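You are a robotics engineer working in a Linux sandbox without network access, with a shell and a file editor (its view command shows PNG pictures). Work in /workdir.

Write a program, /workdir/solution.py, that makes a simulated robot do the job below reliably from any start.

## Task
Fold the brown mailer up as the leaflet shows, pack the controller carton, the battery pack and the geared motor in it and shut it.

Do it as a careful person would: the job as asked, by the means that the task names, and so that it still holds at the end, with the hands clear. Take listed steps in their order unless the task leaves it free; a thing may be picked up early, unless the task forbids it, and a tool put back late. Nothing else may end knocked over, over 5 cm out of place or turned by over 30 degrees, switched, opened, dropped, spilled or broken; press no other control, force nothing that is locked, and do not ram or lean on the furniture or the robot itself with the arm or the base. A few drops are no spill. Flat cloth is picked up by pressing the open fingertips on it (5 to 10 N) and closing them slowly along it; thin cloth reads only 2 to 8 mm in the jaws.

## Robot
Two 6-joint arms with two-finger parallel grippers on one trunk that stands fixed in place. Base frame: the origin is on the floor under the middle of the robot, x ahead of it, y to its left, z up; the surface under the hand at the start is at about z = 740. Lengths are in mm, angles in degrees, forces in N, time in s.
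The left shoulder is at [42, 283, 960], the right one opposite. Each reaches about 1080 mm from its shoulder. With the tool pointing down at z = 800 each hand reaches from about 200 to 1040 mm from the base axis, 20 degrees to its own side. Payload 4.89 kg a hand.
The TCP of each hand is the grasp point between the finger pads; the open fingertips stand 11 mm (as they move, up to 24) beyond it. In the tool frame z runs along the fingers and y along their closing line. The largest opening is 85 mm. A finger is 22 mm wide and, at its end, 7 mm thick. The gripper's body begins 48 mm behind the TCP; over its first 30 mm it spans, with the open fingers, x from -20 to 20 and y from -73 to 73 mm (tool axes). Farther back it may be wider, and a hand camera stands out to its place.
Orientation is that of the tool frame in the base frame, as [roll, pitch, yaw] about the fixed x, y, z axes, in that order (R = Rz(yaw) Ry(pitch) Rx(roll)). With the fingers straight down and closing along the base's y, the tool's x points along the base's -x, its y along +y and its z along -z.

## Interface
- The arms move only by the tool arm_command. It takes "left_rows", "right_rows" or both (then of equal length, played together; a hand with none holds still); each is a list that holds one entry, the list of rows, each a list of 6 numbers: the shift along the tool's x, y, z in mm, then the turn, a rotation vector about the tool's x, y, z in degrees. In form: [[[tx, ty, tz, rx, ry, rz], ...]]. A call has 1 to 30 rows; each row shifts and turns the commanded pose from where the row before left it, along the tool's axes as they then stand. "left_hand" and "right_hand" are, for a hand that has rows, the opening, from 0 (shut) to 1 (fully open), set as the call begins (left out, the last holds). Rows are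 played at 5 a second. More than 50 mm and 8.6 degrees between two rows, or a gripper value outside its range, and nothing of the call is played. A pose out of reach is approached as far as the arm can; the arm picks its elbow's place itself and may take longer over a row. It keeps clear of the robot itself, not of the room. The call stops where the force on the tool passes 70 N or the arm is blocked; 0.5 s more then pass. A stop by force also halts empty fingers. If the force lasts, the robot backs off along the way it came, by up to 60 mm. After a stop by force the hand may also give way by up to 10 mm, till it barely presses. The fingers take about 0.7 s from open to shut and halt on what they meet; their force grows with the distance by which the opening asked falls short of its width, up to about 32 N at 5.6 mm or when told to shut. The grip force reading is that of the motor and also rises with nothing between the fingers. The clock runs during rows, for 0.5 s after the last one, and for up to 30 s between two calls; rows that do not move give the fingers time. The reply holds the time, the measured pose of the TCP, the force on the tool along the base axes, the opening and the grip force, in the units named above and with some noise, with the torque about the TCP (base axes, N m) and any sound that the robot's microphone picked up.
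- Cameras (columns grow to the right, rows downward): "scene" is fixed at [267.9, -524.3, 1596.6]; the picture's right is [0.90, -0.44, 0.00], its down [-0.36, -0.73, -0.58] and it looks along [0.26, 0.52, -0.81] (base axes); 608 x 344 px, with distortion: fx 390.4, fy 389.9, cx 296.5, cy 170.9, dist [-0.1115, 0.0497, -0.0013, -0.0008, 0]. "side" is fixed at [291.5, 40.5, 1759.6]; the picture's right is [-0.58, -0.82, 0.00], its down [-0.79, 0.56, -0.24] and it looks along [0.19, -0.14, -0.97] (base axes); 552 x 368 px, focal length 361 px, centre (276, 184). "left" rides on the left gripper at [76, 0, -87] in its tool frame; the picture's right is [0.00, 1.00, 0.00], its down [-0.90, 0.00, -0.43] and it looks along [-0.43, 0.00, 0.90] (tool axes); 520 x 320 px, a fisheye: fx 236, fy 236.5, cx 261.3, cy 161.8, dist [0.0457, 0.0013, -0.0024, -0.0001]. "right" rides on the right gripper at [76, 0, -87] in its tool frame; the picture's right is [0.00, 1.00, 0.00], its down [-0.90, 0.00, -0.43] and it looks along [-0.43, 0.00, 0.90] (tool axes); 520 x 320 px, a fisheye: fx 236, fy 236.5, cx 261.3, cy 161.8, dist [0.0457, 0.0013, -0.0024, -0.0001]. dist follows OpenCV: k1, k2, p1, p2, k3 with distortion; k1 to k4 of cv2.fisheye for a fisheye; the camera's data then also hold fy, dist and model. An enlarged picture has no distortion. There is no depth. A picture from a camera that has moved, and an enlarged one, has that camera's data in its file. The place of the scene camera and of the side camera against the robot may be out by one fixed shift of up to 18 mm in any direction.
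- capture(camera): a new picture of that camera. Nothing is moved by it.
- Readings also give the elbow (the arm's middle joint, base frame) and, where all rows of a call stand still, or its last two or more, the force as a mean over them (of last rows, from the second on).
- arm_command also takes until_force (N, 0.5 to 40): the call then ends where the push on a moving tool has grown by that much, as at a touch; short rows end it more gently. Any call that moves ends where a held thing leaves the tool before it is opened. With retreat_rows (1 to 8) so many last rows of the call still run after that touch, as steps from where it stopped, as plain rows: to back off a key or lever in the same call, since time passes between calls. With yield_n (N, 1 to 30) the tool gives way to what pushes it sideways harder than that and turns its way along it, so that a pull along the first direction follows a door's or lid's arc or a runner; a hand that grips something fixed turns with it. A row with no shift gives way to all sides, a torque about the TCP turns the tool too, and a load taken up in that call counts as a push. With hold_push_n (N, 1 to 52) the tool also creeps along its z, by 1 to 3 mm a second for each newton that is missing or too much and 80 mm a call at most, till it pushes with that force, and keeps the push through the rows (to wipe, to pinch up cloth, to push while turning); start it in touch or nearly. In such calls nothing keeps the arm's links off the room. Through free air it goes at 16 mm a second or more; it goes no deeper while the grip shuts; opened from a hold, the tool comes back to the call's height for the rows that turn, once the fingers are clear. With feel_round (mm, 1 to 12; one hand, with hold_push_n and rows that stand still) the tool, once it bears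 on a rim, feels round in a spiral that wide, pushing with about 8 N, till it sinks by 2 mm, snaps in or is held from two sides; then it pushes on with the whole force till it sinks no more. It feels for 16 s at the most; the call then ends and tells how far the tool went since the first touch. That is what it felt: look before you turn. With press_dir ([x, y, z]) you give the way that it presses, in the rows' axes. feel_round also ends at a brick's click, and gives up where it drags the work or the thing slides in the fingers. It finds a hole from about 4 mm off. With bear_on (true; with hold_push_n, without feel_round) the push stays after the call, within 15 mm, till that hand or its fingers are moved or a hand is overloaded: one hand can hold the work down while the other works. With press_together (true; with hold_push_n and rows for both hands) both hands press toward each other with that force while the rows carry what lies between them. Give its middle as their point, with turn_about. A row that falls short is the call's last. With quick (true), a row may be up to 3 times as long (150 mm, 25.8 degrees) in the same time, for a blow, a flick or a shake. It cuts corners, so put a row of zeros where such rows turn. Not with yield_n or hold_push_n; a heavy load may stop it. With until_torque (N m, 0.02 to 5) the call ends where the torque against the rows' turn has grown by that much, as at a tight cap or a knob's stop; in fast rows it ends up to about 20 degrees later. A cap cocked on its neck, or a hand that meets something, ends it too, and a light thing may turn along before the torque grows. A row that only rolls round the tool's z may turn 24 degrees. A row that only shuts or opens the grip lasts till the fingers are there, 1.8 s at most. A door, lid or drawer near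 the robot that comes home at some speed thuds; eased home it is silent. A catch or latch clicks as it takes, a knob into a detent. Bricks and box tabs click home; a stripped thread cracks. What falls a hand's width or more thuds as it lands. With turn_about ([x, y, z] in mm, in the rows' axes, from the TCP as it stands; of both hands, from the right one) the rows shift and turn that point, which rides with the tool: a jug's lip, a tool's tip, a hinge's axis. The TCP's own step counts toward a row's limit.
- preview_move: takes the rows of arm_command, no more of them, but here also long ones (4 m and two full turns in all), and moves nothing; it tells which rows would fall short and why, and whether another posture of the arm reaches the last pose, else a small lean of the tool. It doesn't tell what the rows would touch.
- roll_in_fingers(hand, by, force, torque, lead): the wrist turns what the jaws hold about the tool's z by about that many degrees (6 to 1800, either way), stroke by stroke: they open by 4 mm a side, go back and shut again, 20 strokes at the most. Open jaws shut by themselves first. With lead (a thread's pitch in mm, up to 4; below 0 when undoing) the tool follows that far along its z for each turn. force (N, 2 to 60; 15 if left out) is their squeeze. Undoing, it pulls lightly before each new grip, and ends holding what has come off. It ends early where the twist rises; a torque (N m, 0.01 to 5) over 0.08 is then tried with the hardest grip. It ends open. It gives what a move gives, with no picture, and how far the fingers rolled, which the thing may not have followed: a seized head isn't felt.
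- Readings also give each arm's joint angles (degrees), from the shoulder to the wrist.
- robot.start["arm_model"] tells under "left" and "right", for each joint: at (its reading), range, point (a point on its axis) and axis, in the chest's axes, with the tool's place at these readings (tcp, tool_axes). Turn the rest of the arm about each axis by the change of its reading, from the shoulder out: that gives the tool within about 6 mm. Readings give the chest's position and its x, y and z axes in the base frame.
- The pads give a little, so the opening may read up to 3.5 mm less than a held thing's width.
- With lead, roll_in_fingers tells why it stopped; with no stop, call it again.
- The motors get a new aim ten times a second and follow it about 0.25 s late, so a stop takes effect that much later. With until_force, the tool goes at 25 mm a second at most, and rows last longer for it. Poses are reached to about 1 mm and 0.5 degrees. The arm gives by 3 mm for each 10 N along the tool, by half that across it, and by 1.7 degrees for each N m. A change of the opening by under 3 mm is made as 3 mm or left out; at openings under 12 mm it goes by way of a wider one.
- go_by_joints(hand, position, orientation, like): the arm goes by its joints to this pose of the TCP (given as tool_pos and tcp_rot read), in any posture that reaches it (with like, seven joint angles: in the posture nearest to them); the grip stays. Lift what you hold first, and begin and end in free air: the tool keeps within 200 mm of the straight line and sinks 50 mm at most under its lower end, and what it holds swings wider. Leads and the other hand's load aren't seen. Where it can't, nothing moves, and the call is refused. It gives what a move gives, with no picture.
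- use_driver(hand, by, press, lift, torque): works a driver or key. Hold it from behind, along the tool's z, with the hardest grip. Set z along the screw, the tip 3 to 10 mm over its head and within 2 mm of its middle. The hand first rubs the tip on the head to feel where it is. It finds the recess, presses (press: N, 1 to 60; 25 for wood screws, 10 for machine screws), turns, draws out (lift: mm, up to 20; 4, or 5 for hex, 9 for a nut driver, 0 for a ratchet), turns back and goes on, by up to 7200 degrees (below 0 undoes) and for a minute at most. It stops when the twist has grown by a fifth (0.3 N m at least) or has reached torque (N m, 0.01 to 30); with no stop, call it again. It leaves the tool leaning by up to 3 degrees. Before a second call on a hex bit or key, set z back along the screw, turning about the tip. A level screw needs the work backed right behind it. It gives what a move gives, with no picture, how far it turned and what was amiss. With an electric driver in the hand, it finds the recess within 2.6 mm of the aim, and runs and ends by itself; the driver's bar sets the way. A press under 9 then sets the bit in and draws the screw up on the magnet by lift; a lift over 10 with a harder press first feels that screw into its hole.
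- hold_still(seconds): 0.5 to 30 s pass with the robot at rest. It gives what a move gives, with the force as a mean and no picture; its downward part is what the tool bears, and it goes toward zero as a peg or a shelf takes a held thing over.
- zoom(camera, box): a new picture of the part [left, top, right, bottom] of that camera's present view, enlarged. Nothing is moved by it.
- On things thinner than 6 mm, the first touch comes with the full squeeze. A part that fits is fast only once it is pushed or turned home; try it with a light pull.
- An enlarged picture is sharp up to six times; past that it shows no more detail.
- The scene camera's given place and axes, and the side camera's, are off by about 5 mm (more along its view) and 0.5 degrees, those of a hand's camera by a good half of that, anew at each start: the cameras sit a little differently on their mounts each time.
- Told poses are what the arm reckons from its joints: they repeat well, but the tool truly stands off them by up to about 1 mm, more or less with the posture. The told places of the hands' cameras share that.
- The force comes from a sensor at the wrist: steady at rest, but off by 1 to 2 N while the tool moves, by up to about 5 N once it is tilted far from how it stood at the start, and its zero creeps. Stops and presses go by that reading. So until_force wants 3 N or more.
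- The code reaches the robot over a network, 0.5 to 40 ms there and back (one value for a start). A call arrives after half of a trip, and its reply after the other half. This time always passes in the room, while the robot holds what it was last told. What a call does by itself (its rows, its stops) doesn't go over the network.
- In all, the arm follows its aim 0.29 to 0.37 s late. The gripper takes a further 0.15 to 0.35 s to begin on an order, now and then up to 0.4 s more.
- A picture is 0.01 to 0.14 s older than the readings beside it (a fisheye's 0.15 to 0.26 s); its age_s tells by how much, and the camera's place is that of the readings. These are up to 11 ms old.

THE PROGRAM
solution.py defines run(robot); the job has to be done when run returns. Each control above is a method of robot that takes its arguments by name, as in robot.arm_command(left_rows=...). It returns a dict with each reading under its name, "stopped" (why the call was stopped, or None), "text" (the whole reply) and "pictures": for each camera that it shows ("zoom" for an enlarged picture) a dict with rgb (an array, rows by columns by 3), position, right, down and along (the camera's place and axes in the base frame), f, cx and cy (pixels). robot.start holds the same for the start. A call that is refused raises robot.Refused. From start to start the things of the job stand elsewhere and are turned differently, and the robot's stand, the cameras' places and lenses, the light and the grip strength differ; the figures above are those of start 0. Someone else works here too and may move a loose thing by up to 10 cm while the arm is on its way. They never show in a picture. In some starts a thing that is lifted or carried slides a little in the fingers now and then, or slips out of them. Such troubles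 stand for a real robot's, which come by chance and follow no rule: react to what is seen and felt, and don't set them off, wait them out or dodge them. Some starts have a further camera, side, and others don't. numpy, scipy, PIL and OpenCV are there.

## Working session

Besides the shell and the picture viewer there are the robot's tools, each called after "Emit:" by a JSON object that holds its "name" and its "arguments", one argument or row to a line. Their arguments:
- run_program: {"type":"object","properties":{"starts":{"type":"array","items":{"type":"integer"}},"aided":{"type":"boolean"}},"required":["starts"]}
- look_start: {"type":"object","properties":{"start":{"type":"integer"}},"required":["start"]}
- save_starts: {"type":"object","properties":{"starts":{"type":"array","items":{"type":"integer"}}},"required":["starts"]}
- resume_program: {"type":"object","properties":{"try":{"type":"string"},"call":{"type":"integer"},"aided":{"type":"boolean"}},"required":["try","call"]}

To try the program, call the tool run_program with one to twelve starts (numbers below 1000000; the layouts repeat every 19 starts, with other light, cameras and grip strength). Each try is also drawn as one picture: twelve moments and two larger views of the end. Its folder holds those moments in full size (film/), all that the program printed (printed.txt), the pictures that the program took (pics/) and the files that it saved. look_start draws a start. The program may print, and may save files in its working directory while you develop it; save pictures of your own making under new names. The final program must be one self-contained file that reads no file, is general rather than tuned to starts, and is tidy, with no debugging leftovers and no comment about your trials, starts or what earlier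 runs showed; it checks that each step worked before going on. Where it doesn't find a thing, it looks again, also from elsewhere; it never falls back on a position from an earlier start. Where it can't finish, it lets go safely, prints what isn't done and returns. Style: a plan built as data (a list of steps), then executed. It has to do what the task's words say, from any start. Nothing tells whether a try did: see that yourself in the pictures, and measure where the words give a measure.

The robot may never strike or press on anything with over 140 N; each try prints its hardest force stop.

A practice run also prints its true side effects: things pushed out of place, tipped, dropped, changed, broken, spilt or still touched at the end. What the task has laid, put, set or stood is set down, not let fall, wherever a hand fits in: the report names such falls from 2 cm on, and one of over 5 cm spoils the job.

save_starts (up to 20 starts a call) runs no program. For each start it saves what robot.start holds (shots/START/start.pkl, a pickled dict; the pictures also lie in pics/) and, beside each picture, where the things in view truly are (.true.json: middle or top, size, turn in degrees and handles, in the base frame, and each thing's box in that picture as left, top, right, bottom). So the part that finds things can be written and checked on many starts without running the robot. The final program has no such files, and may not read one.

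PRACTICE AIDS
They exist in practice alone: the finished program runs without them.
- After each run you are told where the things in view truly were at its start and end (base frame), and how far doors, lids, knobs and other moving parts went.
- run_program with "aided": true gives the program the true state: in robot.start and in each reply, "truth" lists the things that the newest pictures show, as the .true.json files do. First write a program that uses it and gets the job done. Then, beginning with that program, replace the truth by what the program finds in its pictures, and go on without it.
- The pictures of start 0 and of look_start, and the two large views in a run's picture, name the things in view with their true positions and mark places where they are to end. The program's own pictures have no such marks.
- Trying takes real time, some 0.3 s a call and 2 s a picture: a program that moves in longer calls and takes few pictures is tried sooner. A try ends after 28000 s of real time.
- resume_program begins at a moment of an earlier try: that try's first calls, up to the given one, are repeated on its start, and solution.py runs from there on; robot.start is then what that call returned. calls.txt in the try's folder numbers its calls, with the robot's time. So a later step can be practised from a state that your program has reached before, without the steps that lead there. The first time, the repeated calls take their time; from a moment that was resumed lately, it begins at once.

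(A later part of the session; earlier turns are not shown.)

```bash
cd /workdir; for e in 13 27 28 29 30 32 33 35; do echo "--- e$e"; cat dev/e$e.py; done; cat dev/geo.py; cat dev/kin.py; cat dev/sheet.py
```

```text
--- e13
def main(g):
    M = true_frame(g.r)
    front_wall(g, M); back_wall(g, true_frame(g.r))
    M = true_frame(g.r)
    g.move(right=[put(M, -1, [60, 150, 280], tool(-45, ly=10)), put(M, -1, [80, 220, 130], tool(0, -12, 45))], left=put(M, 1, [-66, 120, 120], CLAMP))
    clamp(g, M, "left")
    ear(g, M, "right", 1); ear(g, M, "right", 0)
    unclamp(g, M, "left"); g.move(left=put(M, 1, [-20, 220, 130], tool(0, -12, 45)))
    M = true_frame(g.r)
    clamp(g, M, "right")
    ear(g, M, "left", 1); ear(g, M, "left", 0)
    side_wall(g, M, "left")
--- e27
def main(g):
    M = true_frame(g.r); h = "left"; o = "right"; g.cmd[o] = clamp_pose(M, -1, 0)
    g.move(left=[UP(M, 1, (220, 150), 25), put(M, 1, [-20, 200, 170], tool(-45))])
    unclamp(g, M, o); M = true_frame(g.r)
    E = lambda z: EARTIPS(M, -1, z)
    g.move(right=[put(M, -1, [-40, 110, 130], tool(-45, -7)), E(110)], grip=30)
    away = press_ears(g, M, h); fine(g)
    g.move(right=[E(60), E(35)], mm=25); g.move(right=[E(35)] * 5, grip=0); say(g, M, "pinched", right=MID); fine(g)
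    away(); fine(g)
    for z in (31, 27, 23, 19):
        g.move(right=E(z), mm=4); say(g, M, z, right=MID); fine(g)
    lean_lid(g, M, h); fine(g)
    RF = tool(-44, 3, 27.5); off = min([np.array([i * 11, j * 7, TIP]) for i in (-1, 1) for j in (-1, 1)], key=lambda o: -(RF @ o)[2] * -1)
    F = lambda z, d=0: put(M, 1, [-18, d, z], RF, off)
    g.move(left=[F(110, 45), F(40, 12), F(10)], mm=25); g.move(left=F(-12), mm=4); say(g, M, "floor", left=MID, right=MID)
    for z in (27, 32, 35, 37, 39, 41, 43, 45):
        g.move(right=E(z), mm=4); say(g, M, z, right=MID, left=MID); fine(g)
        if angles(g.r)["front wall"] < 86.8: break
--- e28
def main(g):
    M = true_frame(g.r); h = "left"; o = "right"
    g.cmd[h] = pose([0, 0, -11]) @ g.cmd[h]; g.cmd[o] = pose([0, 0, -12]) @ g.cmd[o]
    g.move(left=pose([0, 0, -9]) @ g.cmd[h], mm=4); say(g, M, "floor", left=MID, right=MID)
    g.move(right=pose([0, 0, 11]) @ g.cmd[o], mm=4); say(g, M, "zero", left=MID, right=MID); z0 = g.tcp(o)[2, 3]
    for dz in (6, 3, 2, 2, 1, 1, 1, 1, 1, 1):
        g.move(right=pose([0, 0, dz]) @ g.cmd[o], mm=4); say(g, M, f"{g.tcp(o)[2,3] - z0:.1f}", right=MID, left=MID); fine(g)
        if angles(g.r)["front wall"] < 87: break
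    for k in range(2):
        g.move(right=pose([0, 0, (g.force(o)[2] - 3) / 2.6]) @ g.cmd[o], mm=4); say(g, M, f"relax {g.tcp(o)[2,3] - z0:.1f}", right=MID, left=MID); fine(g)
    RF = tool(-44, 3, 27.5); off = min([np.array([i * 11, j * 7, TIP]) for i in (-1, 1) for j in (-1, 1)], key=lambda o: (RF @ o)[2])
    F = lambda z, d=0: put(M, 1, [-18, d, z], RF, off)
    g.move(left=[F(10), F(40, 12), F(110, 45), put(M, 1, [-10, 200, 170], tool(0, -4, 25))], mm=25); fine(g)
    g.move(left=[UP(M, 1, (215, 100), 36), UP(M, 1, (200, 80), 36)], grip=55)
    g.move(left=[UP(M, 1, *a) for a in ARC]); say(g, M, "up", left=MID, right=MID); fine(g)
    s = 1; L = lambda *a: LO(M, s, *a)
    for seq in ((46, 40, 33), (26, 19, 12), (6, 0)):
        g.move(**{h: [L((95.4, 50), t) for t in seq]}); say(g, M, seq[-1], **{h: MID}); fine(g)
    for w, z in ((44, 36), (30, 28), (18, 27)):
        g.move(**{h: [L((95.2, z), 0, w)] * 2}, grip=w); say(g, M, w, **{h: MID}); fine(g)
    g.move(**{h: [L((94.6, 27), 0, 9.5)] * 8}, grip=0); say(g, M, "pinch", **{h: MID}); fine(g)
    g.move(**{h: [L((94.6, 27), 0, 9.5)] * 4}, grip=30); say(g, M, "open", **{h: MID}); fine(g)
    g.move(left=[pose([0, 0, 60]) @ g.cmd[h]]); fine(g)
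    P = lambda z: put(M, s, [0, 88, z], tool(0, -4))
    g.move(left=[P(90), P(90), P(75)], grip=0)
    for z in (66, 62, 57):
        g.move(left=P(z), mm=3); say(g, M, z, left=MID); fine(g)
    g.move(left=[P(70), P(100)]); say(g, M, "off", left=MID); fine(g)
--- e29
def main(g):
    M = true_frame(g.r); h = "left"; s = 1; L = lambda *a: LO(M, s, *a)
    g.move(left=[L((103, 100), 0, 30)] * 3, grip=30)
    g.move(left=[L((103, 60), 0, 30), L((103, 38), 0, 30)], mm=20)
    g.move(left=[L((94.6, 38), 0, 9.5)] * 7, grip=0); say(g, M, "pinch", left=MID); fine(g)
    for z in (34, 30, 26, 22, 18):
        g.move(left=[L((94.6, z), 0, 9.5)]); say(g, M, z, left=MID); fine(g)
    g.move(left=[L((94.6, 27), 0, 9.5)] * 1); say(g, M, "relax", left=MID); fine(g)
    g.move(left=[L((94.6, 27), 0, 9.5)] * 3, grip=30); say(g, M, "open", **{h: MID}); fine(g)
    g.move(**{h: [pose([0, 0, 60]) @ g.cmd[h]]})
    seat(g, M, h)
--- e30
def main(g):
    M = true_frame(g.r)
    g.move(right=[g.cmd["right"]] * 3 + [pose([0, 0, 90]) @ g.cmd["right"]], grip=30); fine(g)
    g.move(right=put(M, -1, [0, 200, 150], tool(0, -4, 20)))
    M = true_frame(g.r)
    hold = hold_wall(g, M, "left"); fine(g)
    pre_lift(g, M, "right", hold); fine(g)
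    g.move(right=UP(M, -1, *ARC[5]))
    wrap(g, M, "right"); seat(g, M, "right")
    g.move(left=WALL(M, 1, 32), mm=5); g.move(left=[WALL(M, 1, 32)] * 3 + [WALL(M, 1, 110)], grip=36); say(g, M, "free"); fine(g)
--- e32
ITEMS = {"controller carton": dict(centre=[687, -424], yaw=-174), "battery pack": dict(centre=[575, 381], yaw=36), "geared motor": dict(centre=[817, 127], yaw=99)}
def main(g):
    M = true_frame(g.r)
    g.move(left=put(M, 1, [-10, 230, 130], tool(0)), right=put(M, -1, [-10, 230, 130], tool(0)))
    pack(g, M, "right", "controller carton", 50, -15, -14)
    pack(g, M, "left", "battery pack", 33, 25, 27)
    pack(g, M, "left", "geared motor", 22.5, 6, None)
    say(g, M, "packed"); g.robot.capture(camera="left")
--- e33
def main(g):
    M = true_frame(g.r)
    wing(g, M, "left", 116); leave_lid(g, M, "right", 112)
    wing(g, M, "right", 112)
--- e35
def main(g):
    M = true_frame(g.r); h = "left"; s = 1; o = "right"; g.cmd[o] = RIM(M, -1, -10); Hl = lambda *a, **k: HEEL(M, s, *a, **k)
    g.move(**{h: [Hl(*q, 85) for q in ((58, 26, 23), (52, 28, 26), (46, 30, 28))]}); say(g, M, 46, **{h: MID})
    g.move(**{h: [Hl(46, 30, 28, 64)] * 2}, grip=64); say(g, M, 64, **{h: MID})
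    for q in ((46, 62, 36, 36), (46, 80, 40, 33), (45, 97, 40, 31), (43, 112, 40, 30)):
        T, w = VEE(M, s, *q); g.move(**{h: [T] * 2}, grip=w); say(g, M, q, **{h: MID})
    for a in (34, 28, 23):
        g.move(**{h: VEE(M, s, a, 112, 40, 30)[0]}); say(g, M, a, **{h: MID})
    if np.linalg.norm(g.force(h)) > 15: return
    g.move(**{h: [Hl(22, 40, -12, 60)] * 2}, grip=60); say(g, M, "opened", **{h: MID})
    for a, l in ((14, -6), (7, 0), (0, 4)):
        g.move(**{h: Hl(a, 36, l, 60)}); say(g, M, a, **{h: MID})
    if np.linalg.norm(g.force(h)) > 15: return
    g.r = g.robot.hold_still(seconds=3); fine(g)
    g.move(**{h: pose([0, 0, 70]) @ g.cmd[h]}); fine(g)
    g.move(**{o: [RIM(M, -s, 5), RIM(M, -s, 80, 30)]}); g.r = g.robot.hold_still(seconds=10); say(g, M, "end"); fine(g)
from lib0 import *
def mirror(half): return half + [(x, -y) for x, y in half[::-1]]
EAR = [(62, 90), (121, 90), (121, 112), (118, 127), (107, 145), (62, 145)]
WING = [(127, 82), (132, 101), (143, 118), (158, 131), (175, 137), (217, 137), (233, 90), (233, 82)]
PANELS = {"base": (None, None, None, mirror([(-59, 93.2), (59, 93.2)])),
  "fw": ("base", (-59, 0), (-1, 0), mirror([(-59, 90), (-123.5, 90), (-123.5, 11), (-118, 9), (-113, 3)])),
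  "bw": ("base", (59, 0), (1, 0), mirror([(59, 90), (124, 90)])),
  "l": ("bw", (124, 0), (1, 0), mirror([(124, 82), (238.6, 82)])),
  "tf": ("l", (238.6, 0), (1, 0), mirror([(238.6, 77), (275, 77), (286, 74), (294, 66), (296.6, 55)]))}
for n, s in (("l", 1), ("r", -1)):
    f = lambda poly, sx=1: [(sx * x, s * y) for x, y in poly]
    PANELS[n + "fe"] = ("fw", (0, s * 90), (0, s), f(EAR, -1))
    PANELS[n + "be"] = ("bw", (0, s * 90), (0, s), f(EAR))
    PANELS[n + "lw"] = ("l", (0, s * 82), (0, s), f(WING))
    PANELS[n + "ow"] = ("base", (0, s * 93.2), (0, s), f([(-59, 93.2), (59, 93.2), (59, 158.3), (-59, 158.3)]))
    PANELS[n + "wt"] = (n + "ow", (0, s * 158.3), (0, s), f([(-59, 158.3), (59, 158.3), (59, 165), (-59, 165)]))
    PANELS[n + "iw"] = (n + "wt", (0, s * 165), (0, s), f([(-56, 165), (56, 165), (54, 227.5), (-54, 227.5)]))
def frames(a):
    F = {}
    for n, (par, p, d, poly) in PANELS.items():
        if par is None: F[n] = np.eye(4); continue
        R = rot(np.cross([*d, 0], Z), a.get(n, 0)); p = np.array([*p, 1.4])
        F[n] = F[par] @ pose(p - R @ p, R)
    return F
def poly3(n, F): 
    P = np.array([(x, y, 1.4, 1) for x, y in PANELS[n][3]]); return (P @ F[n].T)[:, :3]
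_S = {}
def samples(n):
    if n not in _S:
        P = np.array(PANELS[n][3], np.float32); lo, hi = P.min(0), P.max(0); o = []
        for x in np.arange(lo[0], hi[0], 4):
            for y in np.arange(lo[1], hi[1], 4):
                if cv2.pointPolygonTest(P, (float(x), float(y)), False) >= 0: o.append((x, y))
        for A, B in zip(P, np.roll(P, -1, 0)):
            k = int(np.linalg.norm(B - A) / 2) + 1
            o += [tuple(A + (B - A) * i / k) for i in range(k)]
        _S[n] = np.array([(x, y, 1.4, 1) for x, y in o])
    return _S[n]
def gboxes(w):
    t = tip_len(w); B = []
    def box(n, x0, x1, y0, y1, z0, z1): B.append((n, np.array([min(x0, x1), min(y0, y1), min(z0, z1)]), np.array([max(x0, x1), max(y0, y1), max(z0, z1)])))
    for s in (1, -1):
        h = w / 2
        box("tip", -11, 11, s * h, s * (h + 7), t - 6, t); box("fing", -11, 11, s * h, s * (h + 12), t - 37, t - 6)
        for k in range(5):
            z1 = t - 37 - k * 9; yo = h + 30 + (max(63, h + 38) - h - 30) * k / 4
            yi = h + (8 - h) * k / 4 if h > 8 else h + (8 - h) * k / 4
            box("link", -14 if k < 2 else -20, 14 if k < 2 else 20, s * yi, s * yo, z1 - 9, z1)
    box("palm", -20, 20, -45, 45, -100, -46); box("knuck", -20, 20, -66, 66, -80, -52)
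    box("body", -36, 36, -36, 36, -200, -98); box("cam", 62, 100, -20, 20, -115, -80); box("brk", 30, 62, -20, 20, -118, -95)
    box("aux", -57, -32, -19, 19, -120, -82); box("wrist", -45, 45, -45, 45, -290, -150)
    return B
def sdf(P, lo, hi):
    q = np.abs(P - (lo + hi) / 2) - (hi - lo) / 2
def corners(lo, hi): return np.array([[(lo, hi)[i][0], (lo, hi)[j][1], (lo, hi)[k][2], 1] for i in (0, 1) for j in (0, 1) for k in (0, 1)])
def clear(T, w, a, lim=6):
    F = frames(a); Ti = inv(T); out = []
    for n in PANELS:
        P = (samples(n) @ (Ti @ F[n]).T)[:, :3]; best = {}
        for b, lo, hi in gboxes(w): best[b] = min(best.get(b, 1e9), sdf(P, lo, hi).min() - 1.4)
        out += [f"{n}/{b}:{d:.0f}" for b, d in best.items() if d < lim]
    z = min(((corners(lo, hi) @ T.T)[:, 2].min(), b) for b, lo, hi in gboxes(w))
    if z[0] < lim: out.append(f"table/{z[1]}:{z[0]:.0f}")
    return " ".join(out)
def between(T1, w1, T2, w2):
    best = (1e9,)
    for b1, lo, hi in gboxes(w1):
        g = np.stack(np.meshgrid(*[np.linspace(l, h, max(2, int((h - l) / 8))) for l, h in zip(lo, hi)]), -1).reshape(-1, 3)
        P = (np.c_[g, np.ones(len(g))] @ (inv(T2) @ T1).T)[:, :3]
        for b2, l2, h2 in gboxes(w2): best = min(best, (round(sdf(P, l2, h2).min()), b1, b2))
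    return best
def draw(a, tools, az=-30, el=25, size=(420, 340), sc=.8, c=(20, 0, 90)):
    V = rot(X, -(90 - el)) @ rot(Z, 90 - az); F = frames(a); faces = []
    for n in PANELS: faces.append((poly3(n, F), (90, 150, 200)))
    for (T, w), col in zip(tools, ((200, 120, 90), (110, 190, 110))):
        for b, lo, hi in gboxes(w):
            C = (corners(lo, hi) @ T.T)[:, :3]
            for q in ((0, 1, 3, 2), (4, 5, 7, 6), (0, 1, 5, 4), (2, 3, 7, 6), (0, 2, 6, 4), (1, 3, 7, 5)): faces.append((C[list(q)], col))
    W, H = size; im = np.full((H, W, 3), 255, np.uint8); zb = np.full((H, W), -1e9); gx, gy = np.meshgrid(np.arange(W), np.arange(H))
    for P, col in faces:
        Q = (P - c) @ V.T * sc; uv = np.c_[Q[:, 0] + W / 2, H / 2 - Q[:, 1]]
        m = np.zeros((H, W), np.uint8); cv2.fillPoly(m, [np.int32(uv)], 1); cv2.polylines(m, [np.int32(uv)], True, 2)
        k = np.linalg.lstsq(np.c_[uv, np.ones(len(uv))], Q[:, 2], rcond=None)[0]; z = np.clip(k[0] * gx + k[1] * gy + k[2], Q[:, 2].min(), Q[:, 2].max())
        s = (m > 0) & (z > zb - .3); sh = .55 + .45 / math.sqrt(1 + k[0] ** 2 + k[1] ** 2)
        im[s] = np.array(col) * sh; im[s & (m == 2)] = 30; zb[s] = z[s]
    return im
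from lib0 import *
import json, glob
def layouts():
    L = {}
    for i in range(19):
        s = pickle.load(open(f'/workdir/shots/{i}/start.pkl', 'rb')); T = {}
        for f in glob.glob(f'/workdir/shots/{i}/pics/*.true.json'):
            d = json.load(open(f)); d = d if isinstance(d, list) else d.get('things', d)
            for t in d: T[t['name']] = t
        m = T['brown mailer']; L[i] = (pose([*m['centre'][:2], 740], rot(Z, m['yaw'] + 90)), T, s)
    return L
class Arm:
    def __init__(s, start, h):
        m = start['arm_model'][h]; s.idx = [0, 1, 3, 4, 5, 6]
        s.q0 = np.array(m['at'])[s.idx]; s.ax = np.array(m['axis'])[s.idx]; s.pt = np.array(m['point'])[s.idx] + [0, 0, 960]
        s.rng = np.array(m['range'])[s.idx]; s.T0 = pose(np.array(m['tcp']) + [0, 0, 960], Rot.from_matrix(np.array(m['tool_axes']).T).as_matrix())
    def fk(s, q):
        T = np.eye(4); P = []; A = []
        for a, p, d in zip(s.ax, s.pt, q - s.q0):
            P.append((T @ np.r_[p, 1])[:3]); A.append(T[:3, :3] @ a)
            R = rot(a, d); T = T @ pose(p - R @ p, R)
        return T @ s.T0, np.array(P), np.array(A)
    def ik(s, G, q=None):
        q = s.q0.copy() if q is None else q.copy()
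        for k in range(80):
            T, P, A = s.fk(q); e = np.r_[(G[:3, 3] - T[:3, 3]) / 300, Rot.from_matrix(G[:3, :3] @ T[:3, :3].T).as_rotvec()]
            if np.abs(e).max() < 1e-3: return q, P
            J = np.r_[np.cross(A, T[:3, 3] - P).T / 300, A.T]; d = np.linalg.solve(J.T @ J + 1e-4 * np.eye(6), J.T @ e)
            q += np.degrees(d * min(1, .3 / np.abs(d).max()))
        return None, None
if __name__ == '__main__':
    for i, (M, T, s) in layouts().items():
        Mi = inv(M); f = lambda p: tuple(int(round(v)) for v in (Mi @ np.r_[p[:2], 740, 1])[:2]); yaw = math.degrees(math.atan2(M[1, 0], M[0, 0]))
        it = ' '.join(f"{n[:4]}{f(T[n]['centre'])}{(T[n]['yaw']-yaw+90)%180-90:+.0f}" for n in ('controller carton', 'battery pack', 'geared motor', 'leaflet') if n in T)
        print(i, M[:2, 3], f'{yaw:.0f}', 'L', f([60, 420]), 'R', f([60, -420]), it, 'side' in s['pictures'])
import sys,glob
from PIL import Image, ImageDraw
# sheet.py run cols scale pattern...
run=sys.argv[1]
d=sorted(glob.glob('/workdir/runs/*'))[-1] if run=='last' else glob.glob(f'/workdir/runs/{int(run):03d}_*')[0]
cols=int(sys.argv[2]); sc=float(sys.argv[3])
fs=[]
for p in sys.argv[4:]: fs+=sorted(glob.glob(f'{d}/{p}.png'))
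fs=[f for f in fs if '/000_' not in f or '000' in ' '.join(sys.argv[4:])]
ims=[Image.open(f).convert('RGB') for f in fs]
ims=[im.resize((int(im.width*sc),int(im.height*sc)),Image.LANCZOS) for im in ims]
w=max(i.width for i in ims); h=max(i.height for i in ims)
W=Image.new('RGB',(w*cols,h*((len(ims)+cols-1)//cols)))
for i,(f,im) in enumerate(zip(fs,ims)):
    ImageDraw.Draw(im).text((4,4),f.split('/')[-1],fill=(255,255,0)); W.paste(im,((i%cols)*w,(i//cols)*h))
W.save('/workdir/pics/sheet.png'); print(d,len(ims),W.size)
```

View /workdir/start0/pics/000_scene.png

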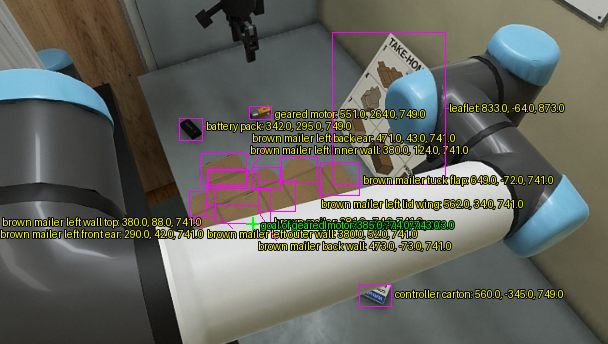

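View /workdir/start0/pics/000_left.png

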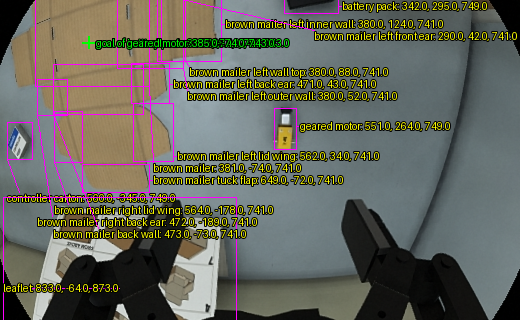

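```bash
cd /workdir/dev; python kin.py; ls /workdir/pics | head -50; ls /workdir/runs | head -5; ls /workdir/runs/001*/pics; cat /workdir/shots/3/pics/000_left.true.json | head -c 2500
```

```text
0 [381. -74.] 0 L (-321, 494) R (-321, -346) cont(179, -271)-54 batt(-39, 369)-75 gear(170, 338)-2 leaf(452, 10)-90 True
1 [333.  34.] 20 L (-125, 456) R (-412, -333) cont(-63, -443)-57 batt(337, 166)-65 gear(82, 328)+6 leaf(419, -156)+68 True
2 [572. -88.] 15 L (-363, 623) R (-580, -188) cont(24, -354)-9 batt(124, 452)+21 gear(292, 144)+84 True
3 [387.  27.] 12 L (-238, 452) R (-413, -369) cont(-50, -340)-7 batt(50, 293)-40 gear(125, 379)+81 leaf(440, -150)+79 True
4 [ 507. -258.] 43 L (135, 801) R (-437, 186) cont(-130, -204)-70 batt(332, 281)-61 gear(190, 259)-14 True
5 [405.  19.] -32 L (-505, 157) R (-60, -555) cont(132, -302)-60 batt(-92, 267)+86 gear(104, 223)+79 True
6 [403. -55.] 16 L (-199, 551) R (-430, -256) cont(186, -287)+53 batt(258, 346)+77 gear(177, 273)-62 leaf(436, -73)+74 True
7 [402. -89.] -13 L (-448, 419) R (-259, -399) cont(119, -308)-22 batt(111, 297)+52 gear(-82, 293)+54 leaf(430, 61)-73 True
8 [682.  34.] 16 L (-492, 542) R (-723, -265) cont(-187, -363)-76 batt(145, 212)-11 gear(86, 346)-12 True
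9 [ 445. -110.] -25 L (-573, 318) R (-218, -444) cont(47, -275)+5 batt(-59, 368)+15 gear(-205, 165)-1 True
10 [399. 136.] -15 L (-401, 187) R (-184, -625) cont(80, -383)+63 batt(170, 321)+76 gear(-123, 284)+73 leaf(437, 45)-72 True
11 [424.  11.] -23 L (-495, 234) R (-167, -539) cont(302, -149)-46 batt(-189, 172)+26 gear(141, 297)-74 leaf(394, 123)-67 True
12 [ 373. -113.] -24 L (-503, 360) R (-161, -408) cont(138, -222)-80 batt(-203, 272)-63 gear(-59, 353)+46 leaf(366, 196)-64 True
13 [378. -56.] 21 L (-126, 558) R (-427, -226) cont(-127, -335)+53 batt(232, 328)+61 gear(202, 206)+76 leaf(424, -168)+64 True
14 [481.  49.] -36 L (-559, 53) R (-65, -627) cont(299, -141)-54 batt(-139, 265)+33 gear(-70, 330)+27 leaf(385, 182)-54 True
15 [401. -99.] 2 L (-323, 531) R (-352, -309) cont(123, -242)+21 batt(256, 364)+12 gear(66, 394)+10 leaf(431, -28)+84 True
16 [326.   4.] 11 L (-182, 459) R (-342, -365) cont(140, -353)+35 batt(281, 139)-81 gear(323, 257)+7 leaf(436, -163)+76 True
17 [360.  31.] -18 L (-406, 277) R (-146, -522) cont(159, -308)-20 batt(118, 200)-1 gear(-105, 276)+70 leaf(422, 71)-74 True
18 [385.  22.] -6 L (-365, 362) R (-277, -474) cont(-52, -435)-53 batt(-151, 167)-85 gear(3, 318)+80 leaf(410, -56)-88 True
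blank.png
geo.png
leaf.png
ortho.png
sheet.png
side_a.png
side_b.png
002_start0
003_start0
004_start15
005_start15
006_start15
{"time_s": 0.0, "things": [{"name": "brown mailer", "centre": [387.0, 27.0, 741.0], "size": [186.0, 118.0, 3.0], "yaw": -78.0, "tilt": 0, "foot_top_z": [740.0, 743.0], "box": [11, -49, 118, 62]}, {"name": "controller carton", "centre": [409.0, -316.0, 749.0], "size": [74.0, 50.0, 18.0], "yaw": -175.0, "tilt": 0, "foot_top_z": [740.0, 758.0]}, {"name": "brown mailer inside", "top": [391.0, 28.0, 743.0], "size": [142.0, 91.0], "yaw": -78.0}, {"name": "battery pack", "centre": [375.0, 324.0, 749.0], "size": [68.0, 33.0, 18.0], "yaw": 152.0, "tilt": 0, "foot_top_z": [740.0, 758.0], "box": [170, -58, 212, -9]}, {"name": "geared motor", "centre": [430.0, 424.0, 749.0], "size": [66.0, 36.0, 19.0], "yaw": -87.0, "tilt": 0, "foot_top_z": [740.0, 759.0], "box": [230, -18, 273, 4]}, {"name": "brown mailer right lid wing", "centre": [587.0, -39.0, 741.0], "handles": [[604.0, -60.0, 741.0]], "moves": "turns", "axis": [-0.98, -0.21, 0.0], "pivot": [580.0, -16.0, 741.0], "now": 0.0, "shut_open": [90.0, 0.0], "box": [38, 73, 68, 124]}, {"name": "brown mailer right back ear", "centre": [499.0, -68.0, 741.0], "handles": [[500.0, -89.0, 741.0]], "moves": "turns", "axis": [-0.98, -0.21, 0.0], "pivot": [496.0, -42.0, 741.0], "now": 0.0, "shut_open": [90.0, 0.0], "box": [22, 48, 51, 85]}, {"name": "brown mailer right outer wall", "centre": [413.0, -96.0, 741.0], "moves": "turns", "axis": [-0.98, -0.21, 0.0], "pivot": [406.0, -64.0, 741.0], "now": -0.0, "shut_open": [90.0, 0.0], "box": [-2, -9, 56, 73]}, {"name": "brown mailer lid", "centre": [565.0, 65.0, 741.0], "moves": "turns", "axis": [0.21, -0.98, 0.0], "pivot": [509.0, 53.0, 741.0], "now": -0.0, "shut_open": [90.0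, 0.0], "box": [42, 43, 125, 127]}, {"name": "brown mailer right wall top", "centre": [421.0, -131.0, 741.0], "moves": "turns", "axis": [-0.98, -0.21, 0.0], "pivot": [420.0, -128.0, 741.0], "now": 0.0, "shut_open": [90.0, 0.0], "box": [-2, 6, 37, 72]}, {"name": "brown mailer back wall", "centre": [477.0, 46.0, 741.0], "moves": "turns", "axis": [0.21, -0.98, 0.0], "pivot": [445.0, 39.0, 741.0], "now": -0.0, "shut_open": [90.0, 0.0], "box": [32, 10, 111, 81]}, {"name": "brown mailer right inner wall", "centre": [428.0, -166.0, 741.0], "handles": [[433.0, -189.0, 741.0]], "moves": "turns", "axis": [-0.98, -0.21, 0.0], "pivot": [421.0, -134.0, 741.0], "now": 0.0, "shut_open": [90.0, 0.0], "box": [-12, 8, 36, 80]}, {"name": "brown mailer tuck flap", "centre": [649.0, 82.0, 741.0], "handles": [[670.0, 87.0, 741.0]], "mls: cannot access '/workdir/runs/001*/pics': No such file or directory
```

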